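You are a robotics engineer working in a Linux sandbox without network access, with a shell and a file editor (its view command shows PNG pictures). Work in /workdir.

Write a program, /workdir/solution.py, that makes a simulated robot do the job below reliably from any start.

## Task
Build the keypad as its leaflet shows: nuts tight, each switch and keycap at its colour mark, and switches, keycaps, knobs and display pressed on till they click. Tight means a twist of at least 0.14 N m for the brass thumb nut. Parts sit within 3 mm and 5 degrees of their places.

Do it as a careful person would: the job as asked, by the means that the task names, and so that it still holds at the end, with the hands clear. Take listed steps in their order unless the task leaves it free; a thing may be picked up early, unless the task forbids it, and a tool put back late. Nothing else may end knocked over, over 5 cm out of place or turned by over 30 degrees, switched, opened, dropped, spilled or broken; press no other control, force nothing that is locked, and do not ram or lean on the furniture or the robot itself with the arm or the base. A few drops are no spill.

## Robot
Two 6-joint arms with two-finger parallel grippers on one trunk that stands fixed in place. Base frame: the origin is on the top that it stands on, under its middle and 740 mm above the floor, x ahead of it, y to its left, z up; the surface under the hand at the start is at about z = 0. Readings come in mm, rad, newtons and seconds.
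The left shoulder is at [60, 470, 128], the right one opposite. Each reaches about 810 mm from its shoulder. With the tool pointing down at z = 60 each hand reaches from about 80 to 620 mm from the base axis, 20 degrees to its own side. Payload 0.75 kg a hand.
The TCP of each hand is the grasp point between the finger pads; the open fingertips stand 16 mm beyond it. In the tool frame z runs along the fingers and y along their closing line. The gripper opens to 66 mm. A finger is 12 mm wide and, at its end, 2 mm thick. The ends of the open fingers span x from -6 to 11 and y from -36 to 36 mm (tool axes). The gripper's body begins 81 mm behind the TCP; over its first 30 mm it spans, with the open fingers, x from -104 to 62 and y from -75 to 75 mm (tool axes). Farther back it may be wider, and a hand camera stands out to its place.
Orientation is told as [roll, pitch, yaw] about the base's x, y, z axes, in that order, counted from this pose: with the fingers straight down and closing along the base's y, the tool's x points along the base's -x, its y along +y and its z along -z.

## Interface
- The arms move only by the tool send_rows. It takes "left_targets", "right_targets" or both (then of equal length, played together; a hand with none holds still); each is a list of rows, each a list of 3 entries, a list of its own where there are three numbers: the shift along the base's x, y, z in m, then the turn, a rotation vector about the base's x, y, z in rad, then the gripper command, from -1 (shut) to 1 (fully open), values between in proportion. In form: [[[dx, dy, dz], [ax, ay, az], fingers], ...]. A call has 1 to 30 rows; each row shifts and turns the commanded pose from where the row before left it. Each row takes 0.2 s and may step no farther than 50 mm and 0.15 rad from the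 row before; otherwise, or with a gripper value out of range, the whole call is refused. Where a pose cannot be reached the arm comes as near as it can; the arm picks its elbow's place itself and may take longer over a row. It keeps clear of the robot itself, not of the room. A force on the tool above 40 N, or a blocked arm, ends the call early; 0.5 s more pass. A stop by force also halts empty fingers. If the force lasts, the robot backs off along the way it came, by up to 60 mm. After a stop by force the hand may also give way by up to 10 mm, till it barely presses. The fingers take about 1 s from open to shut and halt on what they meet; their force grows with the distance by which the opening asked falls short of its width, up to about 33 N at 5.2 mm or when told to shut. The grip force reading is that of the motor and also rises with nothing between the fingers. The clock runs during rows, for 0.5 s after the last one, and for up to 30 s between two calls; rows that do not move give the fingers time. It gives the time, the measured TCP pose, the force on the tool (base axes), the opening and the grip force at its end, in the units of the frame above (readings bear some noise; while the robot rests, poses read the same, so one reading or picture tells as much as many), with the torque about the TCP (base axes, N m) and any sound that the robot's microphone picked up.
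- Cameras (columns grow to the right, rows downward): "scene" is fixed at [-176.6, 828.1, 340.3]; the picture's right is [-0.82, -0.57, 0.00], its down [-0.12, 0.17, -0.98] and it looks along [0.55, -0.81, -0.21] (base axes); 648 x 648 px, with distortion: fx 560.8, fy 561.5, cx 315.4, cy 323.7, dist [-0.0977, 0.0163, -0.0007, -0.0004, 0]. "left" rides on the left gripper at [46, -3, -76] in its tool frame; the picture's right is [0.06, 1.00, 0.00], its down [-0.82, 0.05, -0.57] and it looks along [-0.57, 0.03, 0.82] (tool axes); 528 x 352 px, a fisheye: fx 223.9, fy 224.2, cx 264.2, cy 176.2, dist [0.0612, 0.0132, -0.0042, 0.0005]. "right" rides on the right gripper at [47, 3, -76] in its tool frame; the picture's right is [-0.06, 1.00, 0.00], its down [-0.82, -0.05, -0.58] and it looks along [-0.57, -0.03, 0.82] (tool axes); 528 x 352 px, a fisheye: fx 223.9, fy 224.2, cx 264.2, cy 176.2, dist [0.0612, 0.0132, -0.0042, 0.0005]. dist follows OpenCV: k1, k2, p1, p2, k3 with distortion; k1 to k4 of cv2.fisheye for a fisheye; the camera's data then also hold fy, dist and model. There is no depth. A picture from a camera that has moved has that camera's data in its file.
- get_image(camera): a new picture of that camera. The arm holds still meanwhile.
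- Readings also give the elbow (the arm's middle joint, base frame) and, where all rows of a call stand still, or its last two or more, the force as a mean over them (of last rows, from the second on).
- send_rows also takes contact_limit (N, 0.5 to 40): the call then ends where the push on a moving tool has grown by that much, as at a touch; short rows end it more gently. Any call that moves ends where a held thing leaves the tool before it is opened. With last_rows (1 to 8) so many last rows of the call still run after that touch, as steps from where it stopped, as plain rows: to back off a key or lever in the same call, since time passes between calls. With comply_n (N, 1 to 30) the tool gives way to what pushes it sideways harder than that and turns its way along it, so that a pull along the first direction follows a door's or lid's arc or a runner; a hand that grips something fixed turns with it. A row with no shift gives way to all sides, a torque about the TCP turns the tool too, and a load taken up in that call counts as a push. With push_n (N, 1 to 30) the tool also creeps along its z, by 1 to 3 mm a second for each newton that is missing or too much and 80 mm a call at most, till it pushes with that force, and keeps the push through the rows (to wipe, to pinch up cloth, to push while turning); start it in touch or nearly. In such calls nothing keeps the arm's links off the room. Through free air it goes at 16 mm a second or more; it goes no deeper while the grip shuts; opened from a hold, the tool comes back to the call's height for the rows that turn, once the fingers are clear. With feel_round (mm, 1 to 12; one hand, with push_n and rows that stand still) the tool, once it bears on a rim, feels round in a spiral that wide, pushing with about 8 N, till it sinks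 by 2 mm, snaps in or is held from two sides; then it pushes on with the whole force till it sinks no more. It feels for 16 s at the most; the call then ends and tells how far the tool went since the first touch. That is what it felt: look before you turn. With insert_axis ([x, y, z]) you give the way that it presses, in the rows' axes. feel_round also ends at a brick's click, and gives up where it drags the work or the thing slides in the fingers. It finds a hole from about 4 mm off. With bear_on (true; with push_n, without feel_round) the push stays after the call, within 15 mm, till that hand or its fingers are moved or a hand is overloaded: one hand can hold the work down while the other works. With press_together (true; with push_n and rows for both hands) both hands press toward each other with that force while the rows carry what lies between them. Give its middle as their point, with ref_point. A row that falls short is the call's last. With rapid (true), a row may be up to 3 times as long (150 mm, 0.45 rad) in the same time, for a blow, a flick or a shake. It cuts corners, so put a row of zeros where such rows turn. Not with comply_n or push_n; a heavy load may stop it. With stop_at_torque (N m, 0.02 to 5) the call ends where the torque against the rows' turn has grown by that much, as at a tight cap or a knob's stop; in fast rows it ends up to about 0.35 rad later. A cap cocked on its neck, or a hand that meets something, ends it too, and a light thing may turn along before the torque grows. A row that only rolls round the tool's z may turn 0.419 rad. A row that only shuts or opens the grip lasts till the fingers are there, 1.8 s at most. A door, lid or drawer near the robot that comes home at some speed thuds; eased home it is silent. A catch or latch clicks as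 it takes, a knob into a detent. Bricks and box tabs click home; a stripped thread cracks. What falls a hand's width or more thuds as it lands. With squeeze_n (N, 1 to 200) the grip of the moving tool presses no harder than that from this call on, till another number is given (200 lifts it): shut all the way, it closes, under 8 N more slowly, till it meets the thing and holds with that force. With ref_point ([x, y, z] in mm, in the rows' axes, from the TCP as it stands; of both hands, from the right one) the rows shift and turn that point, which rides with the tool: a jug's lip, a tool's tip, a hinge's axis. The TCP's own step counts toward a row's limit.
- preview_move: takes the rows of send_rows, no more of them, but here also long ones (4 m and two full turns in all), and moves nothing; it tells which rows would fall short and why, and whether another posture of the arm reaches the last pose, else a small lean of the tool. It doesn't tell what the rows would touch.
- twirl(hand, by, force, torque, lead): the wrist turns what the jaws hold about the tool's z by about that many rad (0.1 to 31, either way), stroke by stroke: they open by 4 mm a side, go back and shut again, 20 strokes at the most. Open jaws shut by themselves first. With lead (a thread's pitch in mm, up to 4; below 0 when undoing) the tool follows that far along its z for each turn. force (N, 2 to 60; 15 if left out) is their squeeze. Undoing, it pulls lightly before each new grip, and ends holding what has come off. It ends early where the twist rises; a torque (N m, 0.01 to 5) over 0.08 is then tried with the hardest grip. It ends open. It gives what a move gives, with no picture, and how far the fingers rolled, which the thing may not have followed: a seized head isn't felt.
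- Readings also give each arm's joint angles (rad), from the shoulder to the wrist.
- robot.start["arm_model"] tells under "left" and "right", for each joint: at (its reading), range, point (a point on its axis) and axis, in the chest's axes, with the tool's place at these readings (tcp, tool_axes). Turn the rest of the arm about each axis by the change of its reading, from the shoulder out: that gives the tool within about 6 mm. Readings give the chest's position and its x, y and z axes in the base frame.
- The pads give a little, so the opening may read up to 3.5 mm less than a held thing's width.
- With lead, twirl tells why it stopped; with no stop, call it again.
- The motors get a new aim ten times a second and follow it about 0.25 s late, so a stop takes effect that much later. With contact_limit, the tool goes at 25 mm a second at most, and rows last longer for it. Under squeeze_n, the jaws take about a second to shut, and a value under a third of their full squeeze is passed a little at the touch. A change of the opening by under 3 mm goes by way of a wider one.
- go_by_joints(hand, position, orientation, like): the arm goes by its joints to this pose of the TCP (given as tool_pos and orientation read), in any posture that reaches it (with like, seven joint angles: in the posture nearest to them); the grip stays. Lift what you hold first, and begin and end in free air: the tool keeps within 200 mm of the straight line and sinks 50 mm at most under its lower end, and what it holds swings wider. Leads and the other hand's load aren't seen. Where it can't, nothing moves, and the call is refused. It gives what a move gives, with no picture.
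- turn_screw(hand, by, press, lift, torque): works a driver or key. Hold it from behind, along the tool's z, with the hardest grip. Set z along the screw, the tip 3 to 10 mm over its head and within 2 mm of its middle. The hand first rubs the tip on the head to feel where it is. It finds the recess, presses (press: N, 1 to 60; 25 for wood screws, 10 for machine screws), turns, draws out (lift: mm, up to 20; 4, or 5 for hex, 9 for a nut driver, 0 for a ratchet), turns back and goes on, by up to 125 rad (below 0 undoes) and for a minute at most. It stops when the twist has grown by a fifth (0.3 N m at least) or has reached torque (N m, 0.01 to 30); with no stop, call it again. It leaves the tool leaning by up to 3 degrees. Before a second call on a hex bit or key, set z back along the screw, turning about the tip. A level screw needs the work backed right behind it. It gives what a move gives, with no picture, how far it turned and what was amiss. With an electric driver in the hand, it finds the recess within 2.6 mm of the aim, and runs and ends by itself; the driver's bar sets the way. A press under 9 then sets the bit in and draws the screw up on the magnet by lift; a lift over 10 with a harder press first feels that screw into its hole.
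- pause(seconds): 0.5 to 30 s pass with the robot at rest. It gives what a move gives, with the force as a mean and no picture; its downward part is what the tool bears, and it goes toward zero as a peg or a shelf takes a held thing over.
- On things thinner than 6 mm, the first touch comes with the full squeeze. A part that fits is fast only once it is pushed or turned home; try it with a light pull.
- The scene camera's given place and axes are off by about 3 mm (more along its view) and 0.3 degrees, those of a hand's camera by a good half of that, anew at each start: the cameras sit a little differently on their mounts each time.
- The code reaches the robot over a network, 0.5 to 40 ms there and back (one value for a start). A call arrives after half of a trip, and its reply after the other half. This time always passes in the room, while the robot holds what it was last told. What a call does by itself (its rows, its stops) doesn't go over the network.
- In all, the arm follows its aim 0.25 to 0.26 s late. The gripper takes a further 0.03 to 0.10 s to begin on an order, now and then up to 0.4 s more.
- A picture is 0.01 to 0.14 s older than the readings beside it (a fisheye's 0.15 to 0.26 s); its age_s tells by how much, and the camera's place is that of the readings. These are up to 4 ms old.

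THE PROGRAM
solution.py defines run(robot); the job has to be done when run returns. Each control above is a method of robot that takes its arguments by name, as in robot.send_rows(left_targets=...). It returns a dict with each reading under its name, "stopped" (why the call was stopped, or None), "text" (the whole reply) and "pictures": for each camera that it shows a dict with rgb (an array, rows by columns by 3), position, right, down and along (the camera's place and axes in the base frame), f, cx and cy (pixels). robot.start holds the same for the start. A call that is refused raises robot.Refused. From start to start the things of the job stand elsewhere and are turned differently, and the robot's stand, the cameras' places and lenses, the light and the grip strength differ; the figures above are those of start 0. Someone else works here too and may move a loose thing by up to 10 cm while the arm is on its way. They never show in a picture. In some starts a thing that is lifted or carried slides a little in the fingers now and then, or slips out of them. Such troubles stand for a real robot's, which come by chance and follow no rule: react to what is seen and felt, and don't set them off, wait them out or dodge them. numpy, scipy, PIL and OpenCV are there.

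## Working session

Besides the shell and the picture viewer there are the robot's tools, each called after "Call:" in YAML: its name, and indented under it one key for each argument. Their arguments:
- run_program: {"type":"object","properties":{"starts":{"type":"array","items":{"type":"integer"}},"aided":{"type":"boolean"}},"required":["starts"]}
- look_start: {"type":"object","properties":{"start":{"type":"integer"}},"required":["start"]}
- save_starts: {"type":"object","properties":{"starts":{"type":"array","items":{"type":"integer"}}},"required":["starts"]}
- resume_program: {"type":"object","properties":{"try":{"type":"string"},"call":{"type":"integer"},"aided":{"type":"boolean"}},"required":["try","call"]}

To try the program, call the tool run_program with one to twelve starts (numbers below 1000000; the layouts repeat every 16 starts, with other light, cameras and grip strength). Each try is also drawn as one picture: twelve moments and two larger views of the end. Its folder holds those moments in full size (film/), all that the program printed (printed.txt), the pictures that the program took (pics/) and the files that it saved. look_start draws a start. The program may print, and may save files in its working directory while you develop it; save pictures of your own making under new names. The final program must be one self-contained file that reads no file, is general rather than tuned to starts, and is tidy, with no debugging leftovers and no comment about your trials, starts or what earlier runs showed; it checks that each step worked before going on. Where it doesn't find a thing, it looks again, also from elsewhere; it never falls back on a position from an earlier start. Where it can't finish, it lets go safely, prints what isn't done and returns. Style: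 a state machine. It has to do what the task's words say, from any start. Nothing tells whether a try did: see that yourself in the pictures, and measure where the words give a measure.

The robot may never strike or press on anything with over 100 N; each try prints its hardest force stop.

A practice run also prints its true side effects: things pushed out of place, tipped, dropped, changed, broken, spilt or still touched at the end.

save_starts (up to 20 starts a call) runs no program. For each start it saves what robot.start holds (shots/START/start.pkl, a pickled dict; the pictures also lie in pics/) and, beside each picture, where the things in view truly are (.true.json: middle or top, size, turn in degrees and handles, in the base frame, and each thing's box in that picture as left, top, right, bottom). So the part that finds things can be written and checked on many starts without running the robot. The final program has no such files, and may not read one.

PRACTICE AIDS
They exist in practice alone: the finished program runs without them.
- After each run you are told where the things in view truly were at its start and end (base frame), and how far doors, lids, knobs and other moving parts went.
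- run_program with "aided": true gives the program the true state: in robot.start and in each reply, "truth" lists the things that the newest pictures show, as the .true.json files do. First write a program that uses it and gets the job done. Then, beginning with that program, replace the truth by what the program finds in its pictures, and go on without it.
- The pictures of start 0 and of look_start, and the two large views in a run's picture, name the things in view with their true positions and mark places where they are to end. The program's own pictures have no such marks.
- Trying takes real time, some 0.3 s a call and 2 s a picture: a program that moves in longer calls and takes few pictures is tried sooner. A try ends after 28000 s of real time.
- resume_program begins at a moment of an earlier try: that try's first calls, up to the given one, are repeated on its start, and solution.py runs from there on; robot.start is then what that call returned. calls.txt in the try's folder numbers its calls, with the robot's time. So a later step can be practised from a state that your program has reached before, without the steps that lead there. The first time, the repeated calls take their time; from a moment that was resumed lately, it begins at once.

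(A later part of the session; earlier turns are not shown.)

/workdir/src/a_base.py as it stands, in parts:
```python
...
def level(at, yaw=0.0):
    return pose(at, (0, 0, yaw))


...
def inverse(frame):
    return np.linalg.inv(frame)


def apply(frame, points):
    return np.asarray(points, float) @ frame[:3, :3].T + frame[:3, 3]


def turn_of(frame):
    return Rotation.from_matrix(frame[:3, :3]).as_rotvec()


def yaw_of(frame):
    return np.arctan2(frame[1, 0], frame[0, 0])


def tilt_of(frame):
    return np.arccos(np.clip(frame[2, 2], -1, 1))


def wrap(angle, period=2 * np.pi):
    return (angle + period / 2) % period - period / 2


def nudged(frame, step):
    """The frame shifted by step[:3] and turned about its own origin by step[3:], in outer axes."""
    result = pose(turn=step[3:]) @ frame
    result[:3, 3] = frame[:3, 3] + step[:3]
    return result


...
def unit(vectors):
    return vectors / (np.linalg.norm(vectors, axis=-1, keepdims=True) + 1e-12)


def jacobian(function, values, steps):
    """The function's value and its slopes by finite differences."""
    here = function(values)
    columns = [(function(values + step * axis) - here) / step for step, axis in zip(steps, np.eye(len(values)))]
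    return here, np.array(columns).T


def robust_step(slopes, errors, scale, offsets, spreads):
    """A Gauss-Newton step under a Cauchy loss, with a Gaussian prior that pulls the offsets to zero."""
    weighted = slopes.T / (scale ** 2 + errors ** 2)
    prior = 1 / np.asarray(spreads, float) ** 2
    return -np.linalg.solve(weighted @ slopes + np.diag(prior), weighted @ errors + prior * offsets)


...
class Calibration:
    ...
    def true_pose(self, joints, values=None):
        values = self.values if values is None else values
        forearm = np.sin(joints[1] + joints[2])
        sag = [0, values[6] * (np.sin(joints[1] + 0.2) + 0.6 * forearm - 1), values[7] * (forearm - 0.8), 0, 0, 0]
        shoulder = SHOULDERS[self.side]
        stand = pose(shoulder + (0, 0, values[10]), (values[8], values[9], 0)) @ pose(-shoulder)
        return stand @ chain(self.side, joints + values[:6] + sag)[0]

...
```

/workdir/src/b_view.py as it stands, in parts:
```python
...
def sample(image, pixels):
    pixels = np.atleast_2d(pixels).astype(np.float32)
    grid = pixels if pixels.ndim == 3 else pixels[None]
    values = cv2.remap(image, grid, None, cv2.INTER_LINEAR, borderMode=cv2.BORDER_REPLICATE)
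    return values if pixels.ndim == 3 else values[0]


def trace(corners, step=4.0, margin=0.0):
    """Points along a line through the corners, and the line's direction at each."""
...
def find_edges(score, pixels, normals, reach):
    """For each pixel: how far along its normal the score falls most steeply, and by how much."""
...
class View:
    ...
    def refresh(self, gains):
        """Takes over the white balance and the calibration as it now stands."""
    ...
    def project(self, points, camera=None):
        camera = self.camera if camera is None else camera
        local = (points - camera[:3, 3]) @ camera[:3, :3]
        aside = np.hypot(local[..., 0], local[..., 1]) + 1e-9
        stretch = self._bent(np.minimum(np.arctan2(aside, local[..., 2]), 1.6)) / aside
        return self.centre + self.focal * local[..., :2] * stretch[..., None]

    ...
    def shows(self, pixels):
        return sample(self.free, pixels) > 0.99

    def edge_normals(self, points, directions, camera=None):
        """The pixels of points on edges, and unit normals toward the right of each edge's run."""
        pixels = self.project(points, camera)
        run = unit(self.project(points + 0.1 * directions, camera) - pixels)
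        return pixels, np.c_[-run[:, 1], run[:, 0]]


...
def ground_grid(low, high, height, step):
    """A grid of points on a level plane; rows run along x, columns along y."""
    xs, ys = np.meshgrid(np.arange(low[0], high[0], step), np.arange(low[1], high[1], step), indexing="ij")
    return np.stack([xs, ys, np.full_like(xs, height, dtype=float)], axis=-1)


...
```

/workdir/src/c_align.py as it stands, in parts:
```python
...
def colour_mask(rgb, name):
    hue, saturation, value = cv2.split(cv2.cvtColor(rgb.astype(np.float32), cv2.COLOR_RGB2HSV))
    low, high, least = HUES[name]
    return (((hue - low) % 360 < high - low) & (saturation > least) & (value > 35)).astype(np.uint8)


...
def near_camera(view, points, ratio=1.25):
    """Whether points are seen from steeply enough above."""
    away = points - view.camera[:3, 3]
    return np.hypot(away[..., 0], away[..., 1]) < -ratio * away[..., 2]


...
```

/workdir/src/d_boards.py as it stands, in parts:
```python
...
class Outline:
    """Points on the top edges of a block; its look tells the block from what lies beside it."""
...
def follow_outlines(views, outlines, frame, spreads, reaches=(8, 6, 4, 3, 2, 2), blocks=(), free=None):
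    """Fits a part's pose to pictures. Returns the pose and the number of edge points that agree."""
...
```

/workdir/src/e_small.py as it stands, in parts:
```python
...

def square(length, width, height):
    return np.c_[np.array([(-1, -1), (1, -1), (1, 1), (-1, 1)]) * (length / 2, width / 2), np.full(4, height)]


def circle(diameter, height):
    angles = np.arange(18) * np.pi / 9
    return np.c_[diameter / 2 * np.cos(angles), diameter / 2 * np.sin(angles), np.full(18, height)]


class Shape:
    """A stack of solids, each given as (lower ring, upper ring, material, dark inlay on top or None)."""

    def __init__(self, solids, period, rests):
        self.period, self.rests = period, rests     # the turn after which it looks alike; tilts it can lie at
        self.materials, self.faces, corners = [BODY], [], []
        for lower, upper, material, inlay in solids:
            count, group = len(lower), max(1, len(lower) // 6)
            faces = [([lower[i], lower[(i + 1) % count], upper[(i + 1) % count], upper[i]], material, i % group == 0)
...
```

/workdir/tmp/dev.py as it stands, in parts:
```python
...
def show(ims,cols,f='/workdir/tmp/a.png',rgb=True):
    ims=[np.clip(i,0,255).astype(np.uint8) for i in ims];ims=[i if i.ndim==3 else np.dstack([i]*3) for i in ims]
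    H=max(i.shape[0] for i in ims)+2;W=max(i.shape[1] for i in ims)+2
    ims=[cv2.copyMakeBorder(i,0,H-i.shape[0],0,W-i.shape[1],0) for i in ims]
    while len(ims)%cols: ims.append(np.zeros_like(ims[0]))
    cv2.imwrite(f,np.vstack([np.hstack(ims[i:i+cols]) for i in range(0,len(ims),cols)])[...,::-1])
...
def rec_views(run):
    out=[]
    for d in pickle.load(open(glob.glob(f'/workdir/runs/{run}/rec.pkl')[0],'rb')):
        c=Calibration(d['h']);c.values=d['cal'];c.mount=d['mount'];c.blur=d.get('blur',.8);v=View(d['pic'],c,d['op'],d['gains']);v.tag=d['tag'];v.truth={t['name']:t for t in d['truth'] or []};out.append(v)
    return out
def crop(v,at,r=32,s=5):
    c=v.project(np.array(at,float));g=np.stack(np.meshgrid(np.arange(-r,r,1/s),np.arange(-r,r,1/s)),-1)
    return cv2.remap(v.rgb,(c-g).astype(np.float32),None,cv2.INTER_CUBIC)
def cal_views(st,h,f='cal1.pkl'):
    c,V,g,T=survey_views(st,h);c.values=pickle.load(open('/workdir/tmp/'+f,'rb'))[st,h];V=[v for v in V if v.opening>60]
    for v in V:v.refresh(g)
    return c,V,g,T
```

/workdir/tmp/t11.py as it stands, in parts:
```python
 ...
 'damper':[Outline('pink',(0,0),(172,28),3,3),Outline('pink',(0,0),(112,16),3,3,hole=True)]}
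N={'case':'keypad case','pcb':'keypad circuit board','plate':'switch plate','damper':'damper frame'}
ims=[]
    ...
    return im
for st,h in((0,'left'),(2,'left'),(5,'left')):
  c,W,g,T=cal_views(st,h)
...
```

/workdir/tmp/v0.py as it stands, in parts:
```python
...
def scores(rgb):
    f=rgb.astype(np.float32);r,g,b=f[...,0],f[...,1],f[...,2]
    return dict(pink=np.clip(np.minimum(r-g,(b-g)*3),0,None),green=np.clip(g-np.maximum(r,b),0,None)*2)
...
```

View /workdir/tmp/a.png

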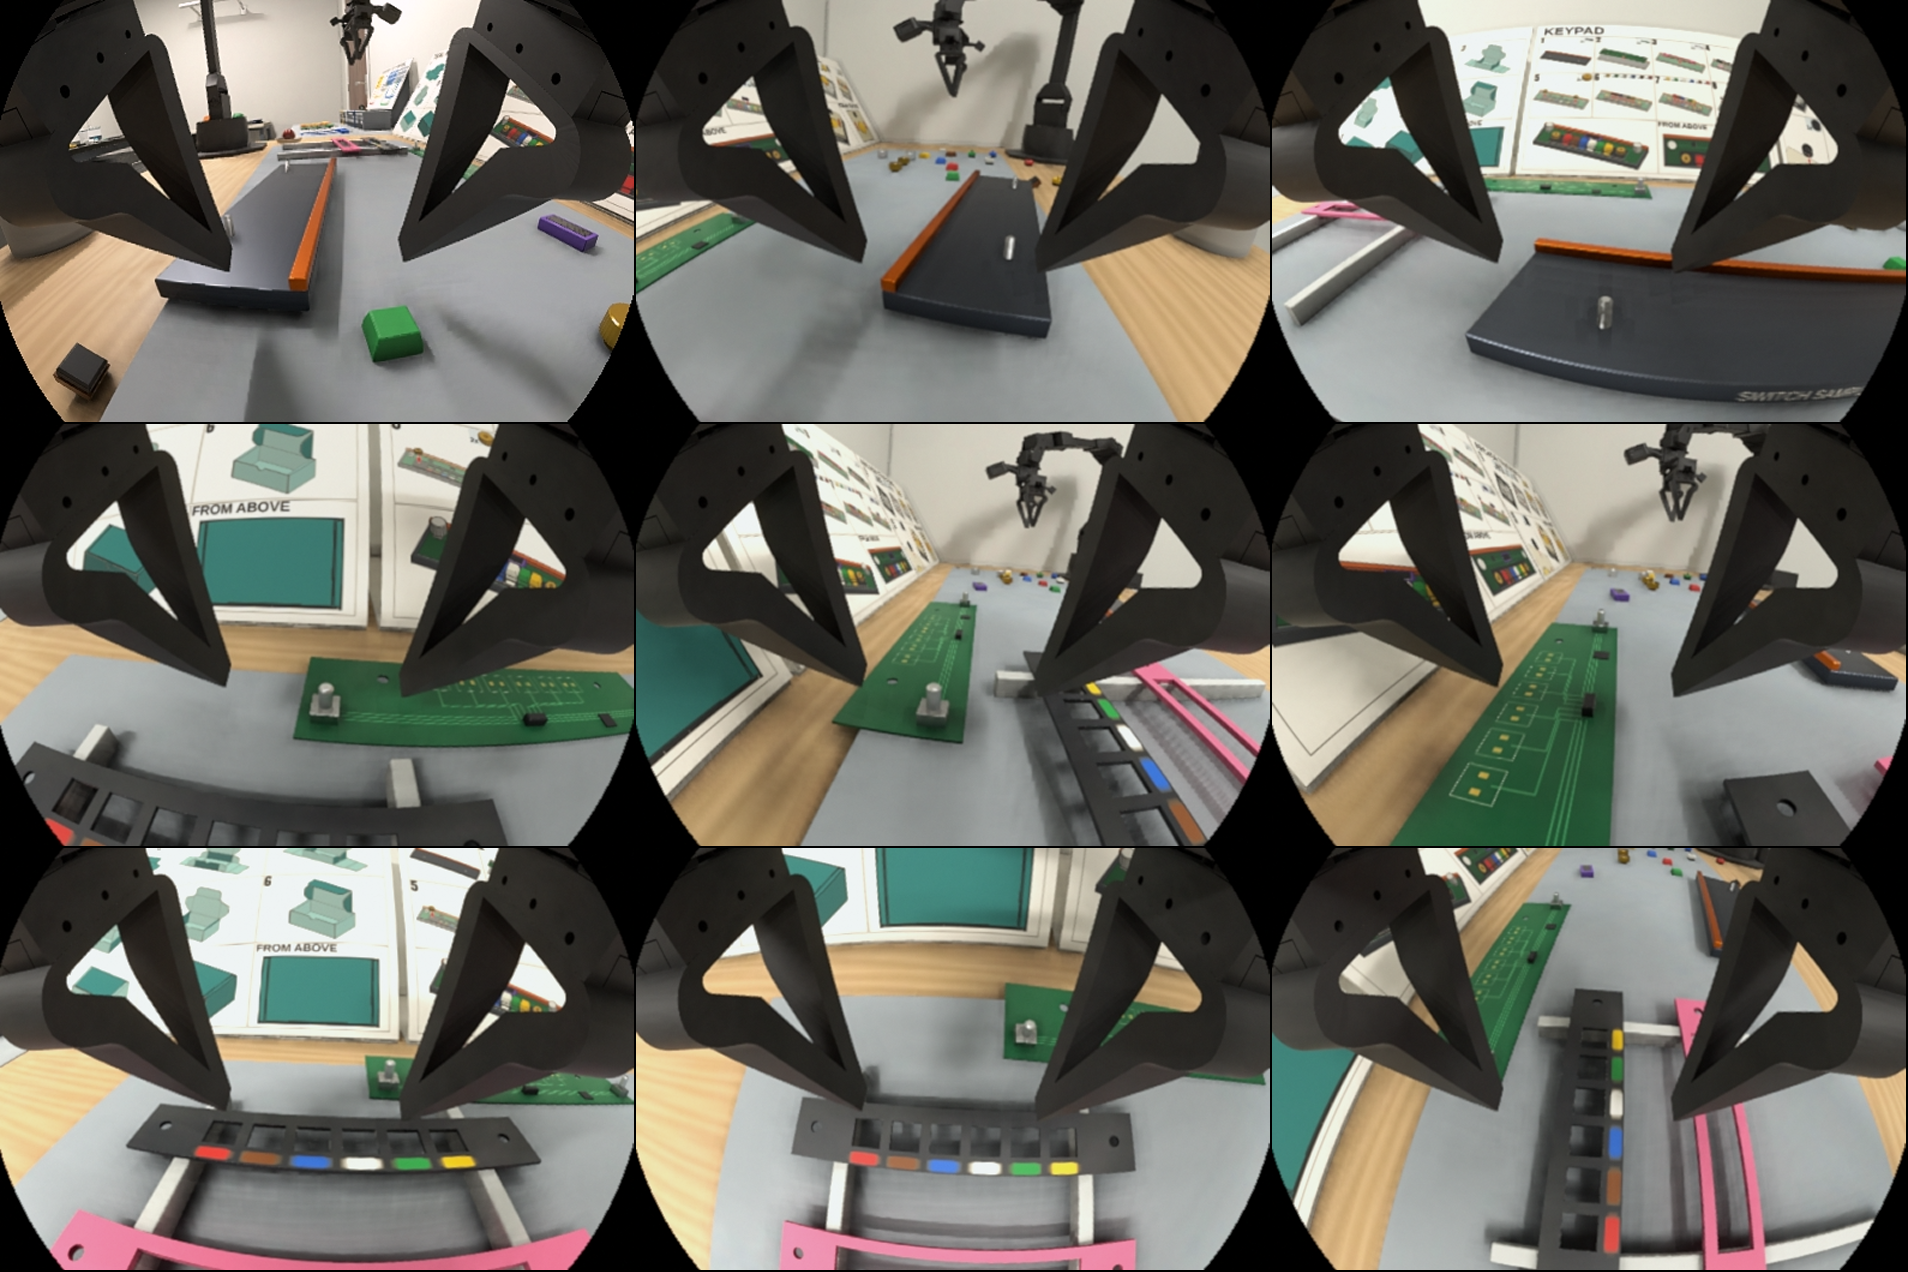

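```bash
cd /workdir/tmp; sed -i "s/(5,'left')/(3,'left')/" t11.py; python t11.py | tail -3
```

```text
3 pcb [248.0, 290.0, 29.0] [245.21 288.53  19.16] [  0.02   0.25 -90.29] 438
3 plate [392.0, 290.0, 21.0] [390.05 286.6   20.36] [ -0.35   0.81 -90.1 ] 994
3 damper [329.0, 290.0, 22.0] [326.26 286.74  20.52] [  0.23   0.28 -90.22] 966
```

View /workdir/tmp/a.png

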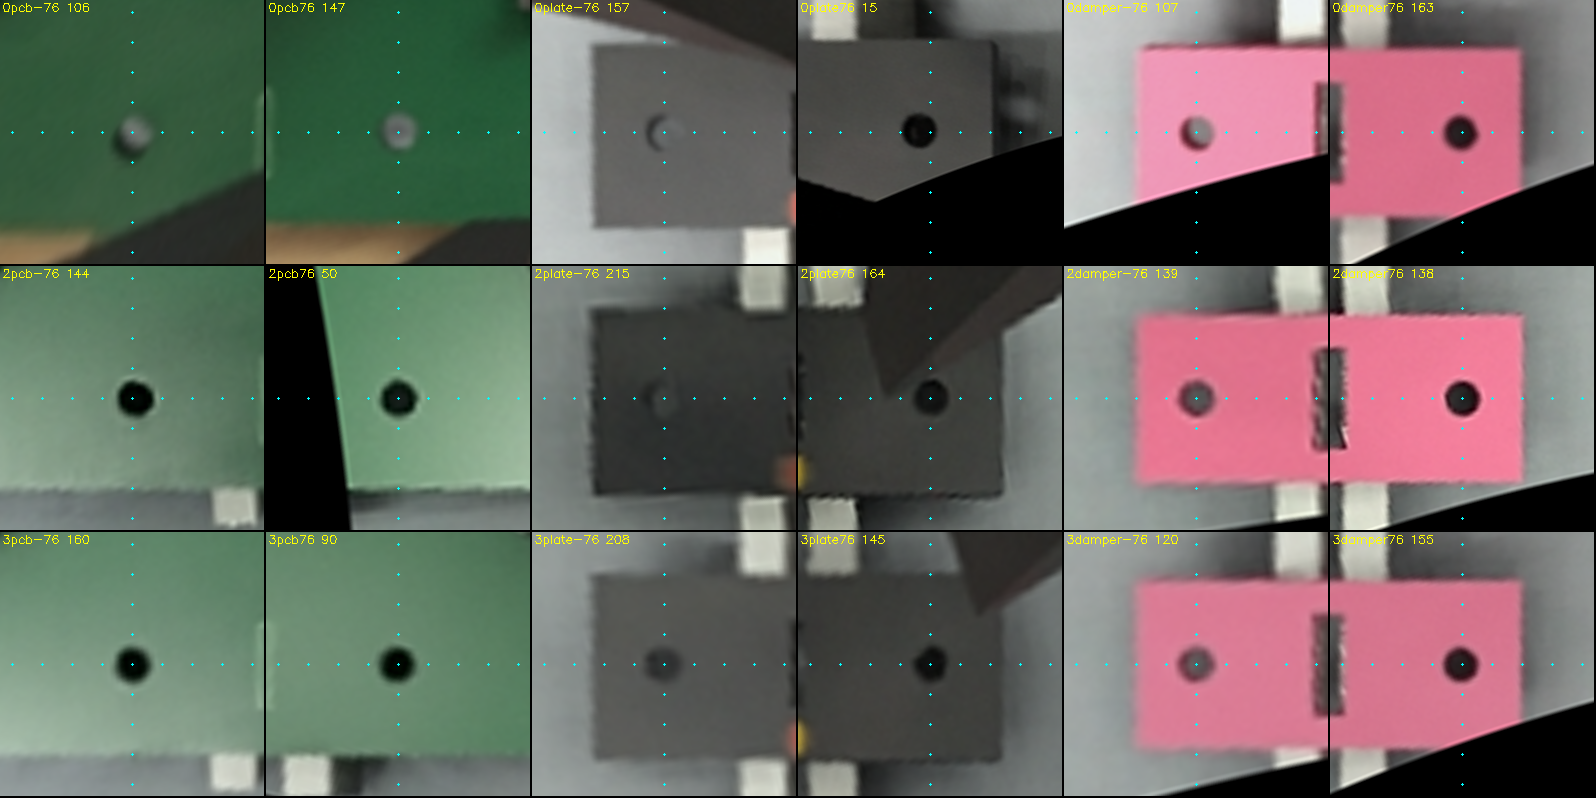

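```bash
cd /workdir/tmp; cat > t12.py <<'E'
from dev import *
V=rec_views('013_start0')
M=[Outline('dark',(0,0),(244,70),10,10),Outline('orange',(0,32),(244,6),15.5,5.5)]
ims=[]
def over(v,F,at,lines,r=26,s=5):
    c=v.project(apply(F,at));im=np.clip(crop(v,apply(F,at),r,s),0,255).astype(np.uint8).copy()
    for l in lines:
        p=trace(np.array(l,float),1.)[0];uv=(c-v.project(apply(F,p))+r)*s
        for q in uv: cv2.circle(im,(int(q[0]*8),int(q[1]*8)),6,(0,255,255),-1,shift=3)
    return im
def ring(c,d,z): a=np.linspace(0,2*np.pi,13);return np.c_[c[0]+d/2*np.cos(a),c[1]+d/2*np.sin(a),np.full(13,z)]
def box(x0,x1,y0,y1,z): return [(x0,y0,z),(x1,y0,z),(x1,y1,z),(x0,y1,z),(x0,y0,z)]
for v in V:
    if v.tag[0]!='case': continue
    t=v.truth['keypad case'];F=level(np.r_[t['centre'][:2],8],np.radians(t['yaw']))
    F,n=follow_outlines([v],M,F,[10,10,2,.01,.01,.05],(16,12,10,8,6,4,3,2,2,2));print(t['centre'],t['yaw'],F[:3,3],np.degrees(turn_of(F)),n)
    x=min((-76,76),key=lambda x:np.linalg.norm(apply(F,(x,-15,17))-v.camera[:3,3]))
    ims.append(over(v,F,(x,-15,17),[ring((x,-15),5,10),ring((x,-15),5,22.5),ring((x,-15),3,24)]))
    ims.append(over(v,F,(np.sign(x)*118,30,10),[box(-122,122,29,35,15.5),box(-122,122,-35,35,10),box(-122,122,-35,35,0)]))
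show(ims,6)
E
python t12.py
```

```text
[238.0, 10.0, 20.0] -100.0 [228.82   4.52   7.61] [  0.06   0.08 -99.71] 37
[238.0, 10.0, 20.0] -100.0 [231.21   8.32   9.52] [ -0.11  -0.13 -99.75] 39
[238.0, 10.0, 20.0] -100.0 [231.02   3.61   9.94] [  -0.03   -0.24 -100.  ] 65
[238.0, 10.0, 20.0] -100.0 [230.26   3.83   9.76] [   0.29    0.13 -100.61] 56
[238.0, 10.0, 20.0] -100.0 [233.2    3.43   7.92] [   0.     -0.01 -100.55] 53
[238.0, 10.0, 20.0] -100.0 [227.98   4.29   7.99] [   0.15   -0.16 -100.35] 72
[238.0, 10.0, 20.0] -100.0 [229.68   6.71   7.78] [   0.26    0.16 -100.64] 232
[238.0, 10.0, 20.0] -100.0 [240.65   5.36   9.06] [   0.07   -0.01 -100.27] 57
[238.0, 10.0, 20.0] -100.0 [230.22   5.94   8.69] [   0.24    0.17 -100.64] 126
```

View /workdir/tmp/a.png

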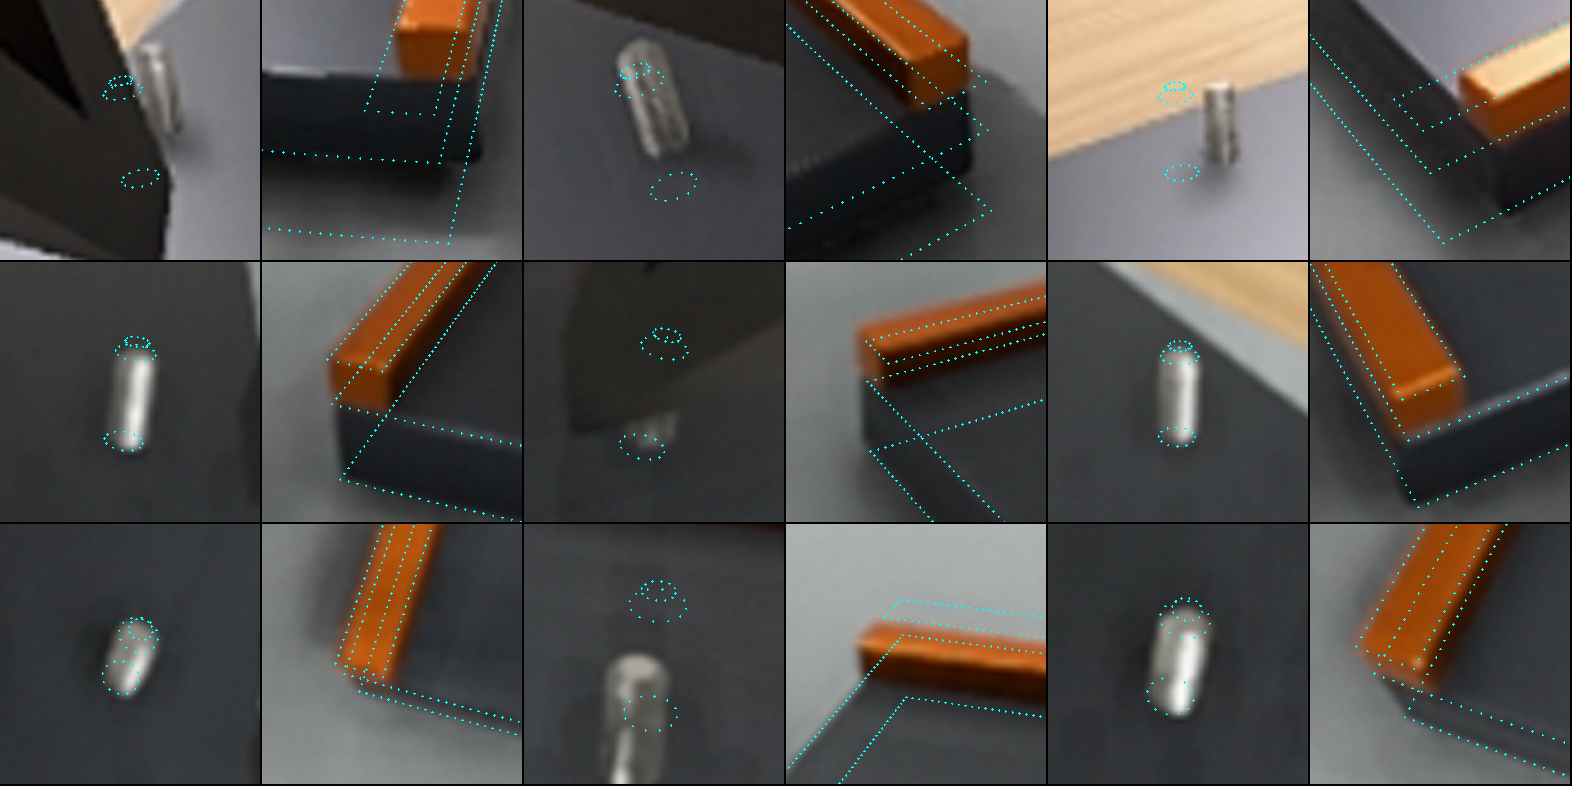

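```bash
cd /workdir/src; cat > d_boards.py <<'E'


# ---------------------------------------------------------------- the large parts, followed by their outlines

def score_image(view, name):
    """An image that is high on things of this look and low around them."""
    if name not in view.scores:
        red, green, blue = cv2.split(view.rgb)
        brightest = np.maximum(np.maximum(red, green), blue)
        view.scores.update(green=2 * np.maximum(green - np.maximum(red, blue), 0),
                           pink=np.maximum(np.minimum(red - green, 3 * (blue - green) + 30), 0),
                           orange=np.maximum(red - green / 2 - blue / 2, 0), bright=brightest, dark=-brightest)
    return view.scores[name]


def square(length, width, height=0.0, middle=(0, 0)):
    corners = np.array([(-1, -1), (1, -1), (1, 1), (-1, 1)]) * (length / 2, width / 2) + middle
    return np.c_[corners, np.full(4, height)]


def circle(diameter, height, middle=(0, 0)):
    angles = np.arange(18) * np.pi / 9
    return np.c_[diameter / 2 * np.c_[np.cos(angles), np.sin(angles)] + middle, np.full(18, height)]


def block(ring, bottom):
    """The lowest and the highest corner of the box under a ring."""
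    return np.array([np.r_[ring.min(axis=0)[:2], bottom], ring.max(axis=0)])


class Outline:
    """Points on the top edge of a solid or of a hole in it; the look tells the solid from what lies beside it."""

    def __init__(self, look, ring, depth=0.0, hole=False, step=3.0):
        self.look, self.ring, self.depth, self.hole, self.step = look, ring, depth, hole, step
        ring = ring[::-1] if hole else ring
        if len(ring) == 4:
            self.points, self.directions = trace(np.vstack([ring, ring[:1]]), step, margin=1.5)
        else:
            self.points, self.directions = ring, unit(np.roll(ring, -1, axis=0) - np.roll(ring, 1, axis=0))
        self.outward = np.cross(self.directions, (0, 0, 1))

    def shifted(self, by):
        return Outline(self.look, self.ring + by, self.depth, self.hole, self.step)


class Board:
    """A large flat part.

    seat is its origin in the case's frame, blocks hide its outlines, and areas are (look, ring, weight) for the
    search from above."""

    def __init__(self, name, size, seat, outlines, blocks, areas):
        self.name, self.size, self.seat = name, np.array(size, float), np.array(seat, float)
        self.outlines, self.blocks, self.areas = outlines, blocks, areas
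        top = square(*size)
        self.rim = trace(np.vstack([top, top[:1]]), 10.0)[0]


COLOURS = ("red", "brown", "blue", "white", "green", "yellow")
KEY_X = dict(zip(COLOURS, (np.arange(6) - 2.5) * 19.05))
STUD_X, STUD_Y, STUD_TOP = (-76, 76), -15.0, 24.0
ENCODERS = [(-105, 15), (105, 15)]
RIM = square(244, 6, 15.5, (0, 32))
MARKS = {colour: square(14.5, 5.5, 2, (x, -12.5)) for colour, x in KEY_X.items()}
CHIPS = [square(12, 5, 5.6, (0, 16)), square(10, 10, 2.8, (-57, 18))]
CASE = Board("case", (244, 70, 10), (0, 0, 0),
             [Outline("dark", square(244, 70, 10), 10), Outline("orange", RIM, 5.5)],
             [block(RIM, 10) + [(0.3,), (-0.3,)]],
             [("dark", square(244, 64, 10, (0, -3)), 1), ("orange", RIM, 10)])
CIRCUIT = Board("circuit board", (232, 56, 1.6), (0, STUD_Y + 13, 10),
                [Outline("green", square(232, 56, 1.6), 1.6)]
                + [Outline("green", circle(5.8, 1.6, (x, -13)), 1.6, hole=True) for x in STUD_X],
                [block(square(13, 13, 9, at), 1.6) for at in ENCODERS]
                + [block(square(7, 7, 20, at), 1.6) for at in ENCODERS],
                [("green", square(232, 56, 1.6), 1)]
                + [("green", ring, -6) for ring in CHIPS + [square(12, 12, 8, at) for at in ENCODERS]])
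DAMPER = Board("damper", (172, 28, 3), (0, STUD_Y, 11.6),
               [Outline("pink", square(172, 28, 3), 3), Outline("pink", square(112.6, 16.6, 3), 3, hole=True)]
               + [Outline("pink", circle(5.8, 3, (x, 0)), 3, hole=True) for x in STUD_X], [],
               [("pink", square(172, 28, 3), 1), ("pink", square(112, 16, 3), -1.5)])
PLATE = Board("switch plate", (176, 31, 2), (0, STUD_Y, 14.6),
              [Outline("dark", square(176, 31, 2), 2)]
              + [Outline("bright", ring, step=1.5) for colour, ring in MARKS.items() if colour != "brown"], [],
              [("dark", square(176, 31, 2), 1), ("dark", square(190, 45, 2), -0.4)]
              + [(colour, MARKS[colour], 10) for colour in ("red", "blue", "green", "yellow")])
BOARDS = (CIRCUIT, DAMPER, PLATE)


def hidden(eye, points, blocks):
    """Which points the blocks hide from the eye."""
    result = np.zeros(len(points), bool)
    toward = eye - points
    toward[np.abs(toward) < 1e-6] = 1e-6
    for low, high in blocks:
        first, second = (low - points) / toward, (high - points) / toward
        enter, leave = np.minimum(first, second).max(axis=1), np.maximum(first, second).min(axis=1)
        result |= (enter < leave) & (leave > 0.01) & (enter < 1)
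    return result


def measure_outlines(view, board, frame, reach):
    """Finds the outlines near where they are expected.

    Returns the points in the part's frame, where the picture has them, weighted edge normals, and how many points
    should have shown."""
    eye = apply(inverse(frame), view.camera[:3, 3])
    rows, expected = [], 0
    for outline in board.outlines:
        side_shows = np.sum((eye - outline.points) * outline.outward, axis=1) > 0
        drop = np.outer(side_shows * outline.depth, (0, 0, 1))
        points = outline.points - drop * (0.5 if outline.depth < 2 else 1)
        pixels, normals = view.edge_normals(apply(frame, points), outline.directions @ frame[:3, :3].T)
        side = np.abs(np.sum((view.project(apply(frame, outline.points - drop))
                              - view.project(apply(frame, outline.points))) * normals, axis=1))
        offsets, strength = find_edges(score_image(view, outline.look), pixels, normals, reach)
        found = pixels + normals * offsets[:, None]
        usable = ~hidden(eye, points, board.blocks) & near_camera(view, apply(frame, points), 2.2)
        usable &= view.shows(found - 2.5 * normals) & view.shows(found + 2.5 * normals)
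        expected += usable.sum()
        usable &= (strength > 10) & (np.abs(offsets) < reach)
        weights = 1 / np.hypot(1, np.minimum(side, 2.0))
        rows.append((points[usable], found[usable], (normals * weights[:, None])[usable]))
    return [np.vstack(column) for column in zip(*rows)] + [expected]


def follow_outlines(views, board, frame, spreads, reaches=(8, 6, 4, 3, 2, 2)):
    """Fits a part's pose to pictures. Returns the pose and the share of its outline that the pictures bear out."""
    step = np.zeros(6)
    for reach in reaches:
        measured = [measure_outlines(view, board, nudged(frame, step), reach) for view in views]

        def misses(values):
            trial = nudged(frame, values)
            return np.concatenate([np.sum((view.project(apply(trial, points)) - found) * normals, axis=1)
                                   for view, (points, found, normals, _) in zip(views, measured)])

        for _ in range(2):
            errors, slopes = jacobian(misses, step, [0.01] * 3 + [1e-4] * 3)
            step = step + robust_step(slopes, errors, reach / 4, step, np.array(spreads) / 3)
    return nudged(frame, step), np.sum(np.abs(errors) < 0.8) / (10 + sum(entry[3] for entry in measured))


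def look_mask(view, look):
    """1 where a picture has this look, -1 where it has not."""
    if look == "dark":
        return np.clip((105 + score_image(view, look)) / 20, -1, 1) * ~colour_mask(view.rgb, "green").astype(bool)
    if look == "green":
        return np.clip((score_image(view, look) - 22) / 12, -1, 1)
    return 2 * colour_mask(view.rgb, look).astype(np.float32) - 1


def seen_from_above(views, images, grid):
    """The mean of the images where they show the grid's points, and the sum of their weights."""
    total, weights = 0, 0
    for view, image in zip(views, images):
        pixels = view.project(grid)
        weight = view.shows(pixels) & near_camera(view, grid, 1.5)
        weight = weight * (view.camera[2, 3] - grid[..., 2]) / np.linalg.norm(grid - view.camera[:3, 3], axis=-1)
        total, weights = total + (sample(image, pixels).T * weight.T ** 2).T, weights + weight ** 2
    return (total.T / (weights.T + 1e-3)).T.astype(np.float32), weights


def search_board(views, board, floor, region=BENCH):
    """Where the part may lie on a floor of this height: its best pose, and that turned end for end."""
    cell, reach = 2.0, 66
    grid = ground_grid(region[0], region[1], floor + board.areas[0][1][0, 2] + 1, cell)
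    evidence = {look: seen_from_above(views, [look_mask(view, look) for view in views], grid)[0]
                for look in {area[0] for area in board.areas}}
    best = []
    for yaw in np.radians(np.arange(0, 360, 4)):
        score = 0
        for look, image in evidence.items():
            kernel = np.zeros((2 * reach + 1, 2 * reach + 1), np.float32)
            for _, ring, weight in (area for area in board.areas if area[0] == look):
                corners = np.round((apply(level((0, 0, 0), yaw), ring)[:, 1::-1] / cell + reach) * 8).astype(np.int32)
                kernel += weight * cv2.fillConvexPoly(np.zeros_like(kernel), corners, 1, shift=3)
            score = score + cv2.filter2D(image, -1, kernel, borderType=cv2.BORDER_CONSTANT)
        at = np.unravel_index(np.argmax(score), score.shape)
        best.append((score[at], level(np.r_[grid[at][:2], floor], yaw)))
    return max(best, key=lambda entry: entry[0])
E
python - <<'E'
s=open('/workdir/src/e_small.py').read()
i=s.index('def square');j=s.index('class Shape')
open('/workdir/src/e_small.py','w').write(s[:i]+s[j:])
E
cd ../tmp; cat > t13.py <<'E'
from dev import *
N={'case':'keypad case','circuit board':'keypad circuit board','switch plate':'switch plate','damper':'damper frame'}
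for st in map(int,sys.argv[1:]):
    for h in('left','right'):
        c,V,g,T=cal_views(st,h)
        for B,floors in ((CASE,[8]),(CIRCUIT,[20,8]),(DAMPER,[20]),(PLATE,[20])):
            if h=='right' and B is not CASE: continue
            t0=time.process_time()
            sc,F=max([search_board(V,B,f,np.array([(60,-250),(560,450)])) for f in floors],key=lambda e:e[0])
            G,q=follow_outlines(V,B,F,[5,5,6,.05,.02,.05])
            t=T.get(N[B.name])
            print(st,h,B.name[:6],'%d %.2f'%(sc,q),G[:2,3]-t['centre'][:2],'z %.1f/%d'%(G[2,3],t['foot_top_z'][0]),'yaw %.1f tilt %.1f'%(np.degrees(wrap(yaw_of(G)-np.radians(t['yaw']))),np.degrees(tilt_of(G))),'%.1fs'%(time.process_time()-t0),flush=True)
E
(python t13.py 0 1 2 3 4 5 6 7 > o1.txt &  python t13.py 8 9 10 11 12 13 14 15 > o2.txt; wait); cat o1.txt o2.txt
```

```text
0 left case 5508 0.82 [-8.37 -2.76] z 8.3/8 yaw -0.6 tilt 2.4 3.2s
0 left circui 2514 0.87 [-6.75 -5.79] z 7.4/8 yaw -0.7 tilt 1.7 3.0s
0 left damper 621 0.91 [-5.38 -4.16] z 20.8/20 yaw 179.4 tilt 0.1 1.6s
0 left switch 801 0.70 [-4.49 -4.7 ] z 20.0/20 yaw -0.4 tilt 1.0 7.3s
0 right case 985 0.75 [-4.16 -7.03] z 12.6/8 yaw 0.2 tilt 1.8 3.3s
1 left case 6244 0.91 [ 0.98 -0.42] z 9.0/8 yaw -0.2 tilt 2.3 2.6s
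1 left circui 2894 0.67 [1.01 0.25] z 19.9/20 yaw -0.3 tilt 0.2 3.2s
1 left damper 628 0.79 [1.42 0.01] z 20.7/20 yaw 179.7 tilt 0.2 1.9s
1 left switch 767 0.62 [ 2.54 -0.46] z 19.8/20 yaw -0.1 tilt 0.6 6.5s
1 right case 4294 0.67 [-1.   11.66] z 8.4/8 yaw 1.6 tilt 3.5 2.7s
2 left case 4881 0.79 [0.91 4.97] z 8.1/8 yaw 0.7 tilt 1.9 2.7s
2 left circui 3035 0.70 [-2.28  5.52] z 19.5/20 yaw 0.6 tilt 0.7 2.2s
2 left damper 632 0.81 [-1.5   5.38] z 20.6/20 yaw -179.5 tilt 0.4 1.3s
2 left switch 819 0.69 [-1.4   6.12] z 20.1/20 yaw 0.6 tilt 0.3 5.8s
2 right case 4052 0.84 [-4.13 -1.47] z 11.4/8 yaw -0.1 tilt 1.5 2.8s
3 left case 5675 0.80 [-3.75 -4.18] z 9.3/8 yaw -0.7 tilt 0.6 2.5s
3 left circui 2862 0.67 [-2.81 -1.82] z 19.1/20 yaw -0.3 tilt 0.4 2.5s
3 left damper 306 0.81 [-2.78 -3.21] z 20.6/20 yaw 179.8 tilt 0.3 1.5s
3 left switch 663 0.68 [-2.02 -3.39] z 20.5/20 yaw -0.0 tilt 0.7 6.4s
3 right case 6179 0.90 [-4.23  5.01] z 11.7/8 yaw 0.0 tilt 0.5 2.5s
4 left case 5150 0.86 [-4.82 -1.05] z 8.9/6 yaw -0.0 tilt 2.7 2.2s
4 left circui 2996 0.73 [-3.56 -1.07] z 19.9/20 yaw -0.5 tilt 0.2 2.3s
4 left damper 638 0.86 [-3.57 -1.98] z 21.1/20 yaw 179.5 tilt 0.2 1.2s
4 left switch 833 0.66 [-2.97 -2.99] z 20.2/20 yaw -0.2 tilt 1.9 5.2s
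4 right case 2649 0.78 [ 3.93 -5.23] z 11.9/6 yaw -0.4 tilt 0.6 2.7s
5 left case 7288 0.82 [-3.78 -4.14] z 4.8/8 yaw -0.4 tilt 1.1 2.5s
5 left circui 2462 0.74 [ 1.02 -2.3 ] z 19.4/20 yaw -0.8 tilt 0.1 2.6s
5 left damper 689 0.70 [ 1.41 -4.1 ] z 20.0/20 yaw 179.1 tilt 0.2 1.8s
5 left switch 587 0.49 [ 2.71 -5.13] z 19.6/20 yaw -0.8 tilt 1.1 5.7s
5 right case 1232 0.28 [310.85 -42.87] z 8.6/8 yaw 115.1 tilt 1.0 2.6s
6 left case 5334 0.84 [3.21 4.75] z 10.2/8 yaw 0.7 tilt 2.0 3.2s
6 left circui 2585 0.84 [1.05 5.05] z 6.9/8 yaw 1.1 tilt 2.2 3.0s
6 left damper 574 0.84 [0.34 3.69] z 20.6/20 yaw -179.3 tilt 0.2 1.9s
6 left switch 730 0.68 [1.18 4.47] z 19.4/20 yaw 0.7 tilt 1.4 6.8s
6 right case 5240 0.85 [ 6.53 -3.17] z 12.4/8 yaw -0.0 tilt 1.7 3.2s
7 left case 5197 0.84 [4.35 6.74] z 8.1/8 yaw 1.0 tilt 2.4 3.6s
7 left circui 2179 0.79 [ 1.74 10.59] z 6.1/0 yaw 0.9 tilt 10.0 3.2s
7 left damper 673 0.88 [-0.8  7.1] z 20.6/20 yaw -178.9 tilt 0.1 1.8s
7 left switch 758 0.73 [-0.21  8.21] z 20.3/20 yaw 1.3 tilt 1.4 7.4s
7 right case 1202 0.77 [10.4  -2.49] z 10.5/8 yaw 0.0 tilt 1.5 2.8s
8 left case 4768 0.84 [5.68 8.4 ] z 7.7/8 yaw 1.3 tilt 2.1 3.3s
8 left circui 2836 0.75 [1.08 5.51] z 16.8/20 yaw 1.0 tilt 0.1 3.0s
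8 left damper 3 0.02 [-111.33 -472.5 ] z 12.2/20 yaw -108.5 tilt 0.5 1.7s
8 left switch 561 0.73 [1.76 7.84] z 17.4/20 yaw 1.1 tilt 1.4 6.7s
8 right case 4604 0.93 [-6.    0.94] z 8.4/8 yaw 0.5 tilt 1.9 3.1s
9 left case 5499 0.85 [-1.17  5.71] z 7.8/6 yaw 1.7 tilt 1.1 2.9s
9 left circui 2978 0.78 [-6.42  5.6 ] z 19.8/20 yaw 0.7 tilt 0.5 3.4s
9 left damper 494 0.82 [-6.11  7.16] z 20.7/20 yaw -179.2 tilt 0.5 1.9s
9 left switch 756 0.67 [-5.49  8.05] z 20.1/20 yaw 0.9 tilt 1.7 7.5s
9 right case 3376 0.92 [11.11 -2.26] z 10.1/6 yaw -0.0 tilt 1.9 2.7s
10 left case 5138 0.87 [-7.34 -7.32] z 9.7/8 yaw -0.7 tilt 2.3 2.3s
10 left circui 2996 0.72 [-2.45 -5.85] z 19.5/20 yaw -1.6 tilt 0.1 2.1s
10 left damper 674 0.89 [-2.23 -8.27] z 21.2/20 yaw 178.5 tilt 0.1 1.5s
10 left switch 1052 0.69 [-1.22 -8.94] z 20.4/20 yaw -1.4 tilt 0.9 5.9s
10 right case 3527 0.83 [-5.89  3.27] z 11.5/8 yaw 1.0 tilt 4.2 2.8s
11 left case 7187 0.86 [17.2  10.58] z 6.2/8 yaw 0.3 tilt 1.4 2.5s
11 left circui 2989 0.70 [10.03  6.95] z 19.5/20 yaw 1.2 tilt 0.4 2.4s
11 left damper 664 0.85 [9.83 7.16] z 20.6/20 yaw -178.6 tilt 0.1 1.8s
11 left switch 835 0.70 [10.02  8.65] z 19.8/20 yaw 1.5 tilt 2.3 6.0s
11 right case 4361 0.87 [-2.69  2.53] z 9.2/8 yaw -0.1 tilt 2.2 2.8s
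12 left case 4569 0.88 [4.79 1.14] z 10.1/8 yaw 0.1 tilt 2.2 2.3s
12 left circui 2840 0.68 [2.86 0.29] z 19.6/20 yaw 0.2 tilt 0.2 2.2s
12 left damper 566 0.87 [3.03 0.66] z 20.8/20 yaw -179.7 tilt 0.3 1.6s
12 left switch 834 0.66 [4.16 1.29] z 20.1/20 yaw 0.5 tilt 0.8 6.9s
12 right case 5889 0.80 [ 1.4  -3.72] z 12.0/8 yaw -0.3 tilt 3.0 3.3s
13 left case 7488 0.87 [3.82 2.53] z 6.7/5 yaw 1.0 tilt 1.2 3.2s
13 left circui 3000 0.77 [0.69 4.36] z 19.4/20 yaw 0.6 tilt 0.2 3.1s
13 left damper 597 0.85 [0.9 4.6] z 20.3/20 yaw -179.4 tilt 0.3 1.9s
13 left switch 685 0.75 [1.37 4.97] z 20.1/20 yaw 0.8 tilt 1.4 6.7s
13 right case 1580 0.71 [ 7.92 -0.35] z 7.8/5 yaw 0.1 tilt 1.9 3.0s
14 left case 6858 0.94 [3.47 5.39] z 9.0/6 yaw 1.5 tilt 0.6 2.6s
14 left circui 2295 0.80 [-0.77  3.51] z 0.0/0 yaw 0.2 tilt 1.5 2.6s
14 left damper 389 0.87 [-1.93  6.87] z 20.9/20 yaw -178.9 tilt 0.3 1.9s
14 left switch 701 0.66 [-0.92  7.98] z 20.1/20 yaw 1.2 tilt 1.5 7.5s
14 right case 72 0.31 [ 25.45 303.56] z 11.6/6 yaw 151.4 tilt 2.4 3.8s
15 left case 4402 0.87 [-7.27 -2.95] z 7.8/6 yaw -0.8 tilt 2.6 3.1s
15 left circui 2841 0.84 [-4.7  -2.91] z 19.2/20 yaw -0.4 tilt 0.4 3.3s
15 left damper 587 0.85 [-4.74 -3.82] z 20.4/20 yaw 179.7 tilt 0.2 2.1s
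15 left switch 763 0.68 [-5.21 -4.43] z 20.1/20 yaw -0.1 tilt 1.6 7.6s
15 right case 6562 0.85 [18.44 -6.16] z 13.3/6 yaw -1.4 tilt 0.5 3.1s
```

```bash
cd /workdir/tmp; python - <<'E'
s=open('../src/d_boards.py').read()
s=s.replace('''    if look == "green":
        return np.clip((score_image(view, look) - 22) / 12, -1, 1)''','''    if look in ("green", "pink"):
        return np.clip((score_image(view, look) - 22) / 12, -1, 1)''')
open('../src/d_boards.py','w').write(s)
E
cat > t14.py <<'E'
from dev import *
import collections
N={'case':'keypad case','circuit board':'keypad circuit board','switch plate':'switch plate','damper':'damper frame'}
rows=collections.defaultdict(list)
for st in (0,1,2,3,6,7,10,11,12):
    c,V,g,T=cal_views(st,'left')
    # joint refinement of calibration and board poses (level, known floors)
    S=[]
    for B in (CASE,CIRCUIT,DAMPER,PLATE):
        t=T[N[B.name]]
        if t['tilt']>0: continue
        F=level(np.r_[t['centre'][:2],t['foot_top_z'][0]],np.radians(t['yaw']))
        F,q=follow_outlines(V,B,F,[20,20,.01,1e-5,1e-5,.05],(16,16,12,8,6,4,3,2));S.append([B,F])
    x=np.r_[c.values,np.zeros(3*len(S))];sp=np.r_[c.SPREADS,np.tile([10,10,.05],len(S))]
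    fr=lambda x,i: nudged(S[i][1],np.r_[x[11+3*i:13+3*i],0,0,0,x[13+3*i]])
    for reach in (3,2,2):
        m=[[measure_outlines(v,B,fr(x,i),reach) for i,(B,_) in enumerate(S)] for v in V]
        def e(x):
            fs=[fr(x,i) for i in range(len(S))]
            return np.concatenate([np.sum((v.project(apply(fs[i],p),cam)-f)*n,1) for v,mm in zip(V,m) for cam in [c.true_pose(v.joints,x[:11])@c.mount] for i,(p,f,n,_) in enumerate(mm)])
        er,J=jacobian(e,x,sp/300);x=x+robust_step(J,er,.5,x,sp/4);c.values=x[:11].copy()
        for v in V:v.refresh(g)
    print(st,np.degrees(c.values[:10]),c.values[10],np.median(abs(er)),c.blur)
    for i,(B,_) in enumerate(S):
        F=fr(x,i)
        for k,o in enumerate(B.outlines):
            b=Board('',B.size,B.seat,[o],B.blocks,[])
            for v in V:
                p,f,n,_=measure_outlines(v,b,F,2)
                if not len(p): continue
                idx=np.argmin(np.linalg.norm(p[:,None,:2]-o.points[None,:,:2],axis=2),1);out=o.outward[idx];low=p[:,2]<o.points[0,2]-.1
                n=unit(n);u=v.project(apply(F,p));r=np.sum((f-u)*n,1)
                a=np.sum((v.project(apply(F,p+.1*out))-u)*n,1)*10;h=np.sum((v.project(apply(F,p+(0,0,.1)))-u)*n,1)*10
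                for j in range(len(p)):
                    side='o' if len(o.ring)>4 else 'x' if abs(out[j,0])>.5 else 'back' if out[j,1]>0 else 'front'
                    rows[B.name,k if B is not PLATE else min(k,1),side,bool(low[j])].append((a[j],h[j],r[j]))
for k,v in sorted(rows.items()):
    v=np.array(v);x=np.zeros(2)
    for _ in range(10): x=x+robust_step(v[:,:2],v[:,:2]@x-v[:,2],.4,x,[.3,.3])
    print(k,len(v),'out,up',x,'mad',np.median(abs(v[:,:2]@x-v[:,2])).round(2))
E
time python t14.py
```

```text
0 [-0.09 -0.37 -0.03 -1.72  0.82 -2.5   0.15  0.19  0.08 -0.07] -0.6998989776506493 0.3203237699101451 0.9727418422698975
1 [-0.01  0.27 -0.38  0.1   0.25  0.15  0.3  -0.88 -0.01  0.11] 0.12068636795017298 0.3556411666391135 0.699999988079071
2 [-0.07  0.37 -0.73  2.78  2.31 -2.48  0.33 -0.78  0.06  0.23] 0.08565467194816301 0.38271157442856885 0.7
3 [ 0.14  0.8  -0.77 -1.4   1.06  0.18  0.05 -0.61 -0.18  0.01] 0.809689713119781 0.4039049930807783 0.839640736579895
6 [-0.16  0.18 -0.37  2.18  0.44 -0.69  0.28  0.22  0.2  -0.09] -0.6249497166524726 0.3693202733937872 1.0205743312835693
7 [ 0.05  0.3  -0.66  2.46  1.32 -0.17  0.09 -0.22 -0.04  0.16] -0.6755419953126882 0.33159868722438346 0.8322266340255737
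10 [-0.06  0.05 -0.28 -3.51 -0.22 -1.23  0.2  -0.5  -0.1   0.3 ] 0.671127115533329 0.3646837174831161 0.9634294509887695
11 [ 0.06  0.22 -0.19  3.02 -2.6   0.44  0.23 -0.55  0.2  -0.03] 0.37086500027598823 0.30768373608081606 0.9822056293487549
12 [-0.03  0.34 -0.8   0.8   0.46 -1.24  0.08 -0.8  -0.04  0.27] 0.4914676599759525 0.36537135339562476 1.0715093612670898
('case', 0, 'back', False) 6 out,up [0.32 0.06] mad 0.33
('case', 0, 'back', True) 1976 out,up [0.58 0.44] mad 0.43
('case', 0, 'front', False) 1914 out,up [-0.35 -0.43] mad 0.31
('case', 0, 'front', True) 1288 out,up [-0.19 -0.07] mad 0.49
('case', 0, 'x', False) 932 out,up [ 0.1  -0.22] mad 0.26
('case', 0, 'x', True) 490 out,up [0.12 0.41] mad 0.37
('case', 1, 'back', False) 1252 out,up [ 0.12 -0.19] mad 0.35
('case', 1, 'back', True) 2168 out,up [-0.36  0.85] mad 0.33
('case', 1, 'front', False) 2081 out,up [0.26 0.83] mad 0.36
('case', 1, 'front', True) 1071 out,up [0.09 2.43] mad 0.31
('case', 1, 'x', False) 78 out,up [-0.11  0.42] mad 0.28
('case', 1, 'x', True) 49 out,up [-0.56  0.68] mad 0.39
('circuit board', 0, 'back', False) 1655 out,up [ 0.02 -0.88] mad 0.29
('circuit board', 0, 'back', True) 1654 out,up [0.42 1.18] mad 0.24
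('circuit board', 0, 'front', False) 1718 out,up [ 0.5  -1.16] mad 0.32
('circuit board', 0, 'front', True) 674 out,up [0.16 0.71] mad 0.24
('circuit board', 0, 'x', False) 892 out,up [ 0.33 -0.61] mad 0.39
('circuit board', 0, 'x', True) 277 out,up [ 0.11 -0.68] mad 0.51
('circuit board', 1, 'o', False) 320 out,up [ 0.18 -0.35] mad 0.44
('circuit board', 1, 'o', True) 336 out,up [0.3  0.67] mad 0.49
('circuit board', 2, 'o', False) 310 out,up [ 0.45 -0.48] mad 0.4
('circuit board', 2, 'o', True) 312 out,up [0.41 0.78] mad 0.43
('damper', 0, 'back', False) 2805 out,up [ 0.12 -0.21] mad 0.27
('damper', 0, 'back', True) 855 out,up [0.24 0.7 ] mad 0.19
('damper', 0, 'front', False) 1239 out,up [ 0.25 -1.02] mad 0.23
('damper', 0, 'front', True) 2281 out,up [0.06 0.39] mad 0.27
('damper', 0, 'x', False) 732 out,up [ 0.22 -0.03] mad 0.28
('damper', 0, 'x', True) 297 out,up [0.22 0.06] mad 0.46
('damper', 1, 'back', False) 1518 out,up [-0.03 -0.46] mad 0.26
('damper', 1, 'back', True) 982 out,up [-0.27 -0.31] mad 0.21
('damper', 1, 'front', False) 592 out,up [-0.18  0.36] mad 0.17
('damper', 1, 'front', True) 1924 out,up [-0.11  0.55] mad 0.25
('damper', 1, 'x', False) 151 out,up [-0.33 -0.29] mad 0.34
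('damper', 1, 'x', True) 485 out,up [-0.34  1.25] mad 0.26
('damper', 2, 'o', False) 466 out,up [ 0.61 -0.6 ] mad 0.26
('damper', 2, 'o', True) 452 out,up [0.46 2.25] mad 0.29
('damper', 3, 'o', False) 632 out,up [ 0.43 -0.72] mad 0.32
('damper', 3, 'o', True) 631 out,up [0.32 1.61] mad 0.43
('switch plate', 0, 'back', False) 2691 out,up [-0.1  -0.35] mad 0.28
('switch plate', 0, 'front', True) 2277 out,up [ 0.39 -1.07] mad 0.4
('switch plate', 0, 'x', False) 533 out,up [ 0.26 -0.09] mad 0.27
('switch plate', 0, 'x', True) 195 out,up [ 0.21 -0.6 ] mad 0.77
('switch plate', 1, 'back', False) 2575 out,up [0.35 0.08] mad 0.29
('switch plate', 1, 'front', False) 2610 out,up [-0.37 -0.52] mad 0.28
('switch plate', 1, 'x', False) 1686 out,up [-0.19  0.24] mad 0.5
real	0m44.698s
user	0m46.995s
sys	0m0.615s
```

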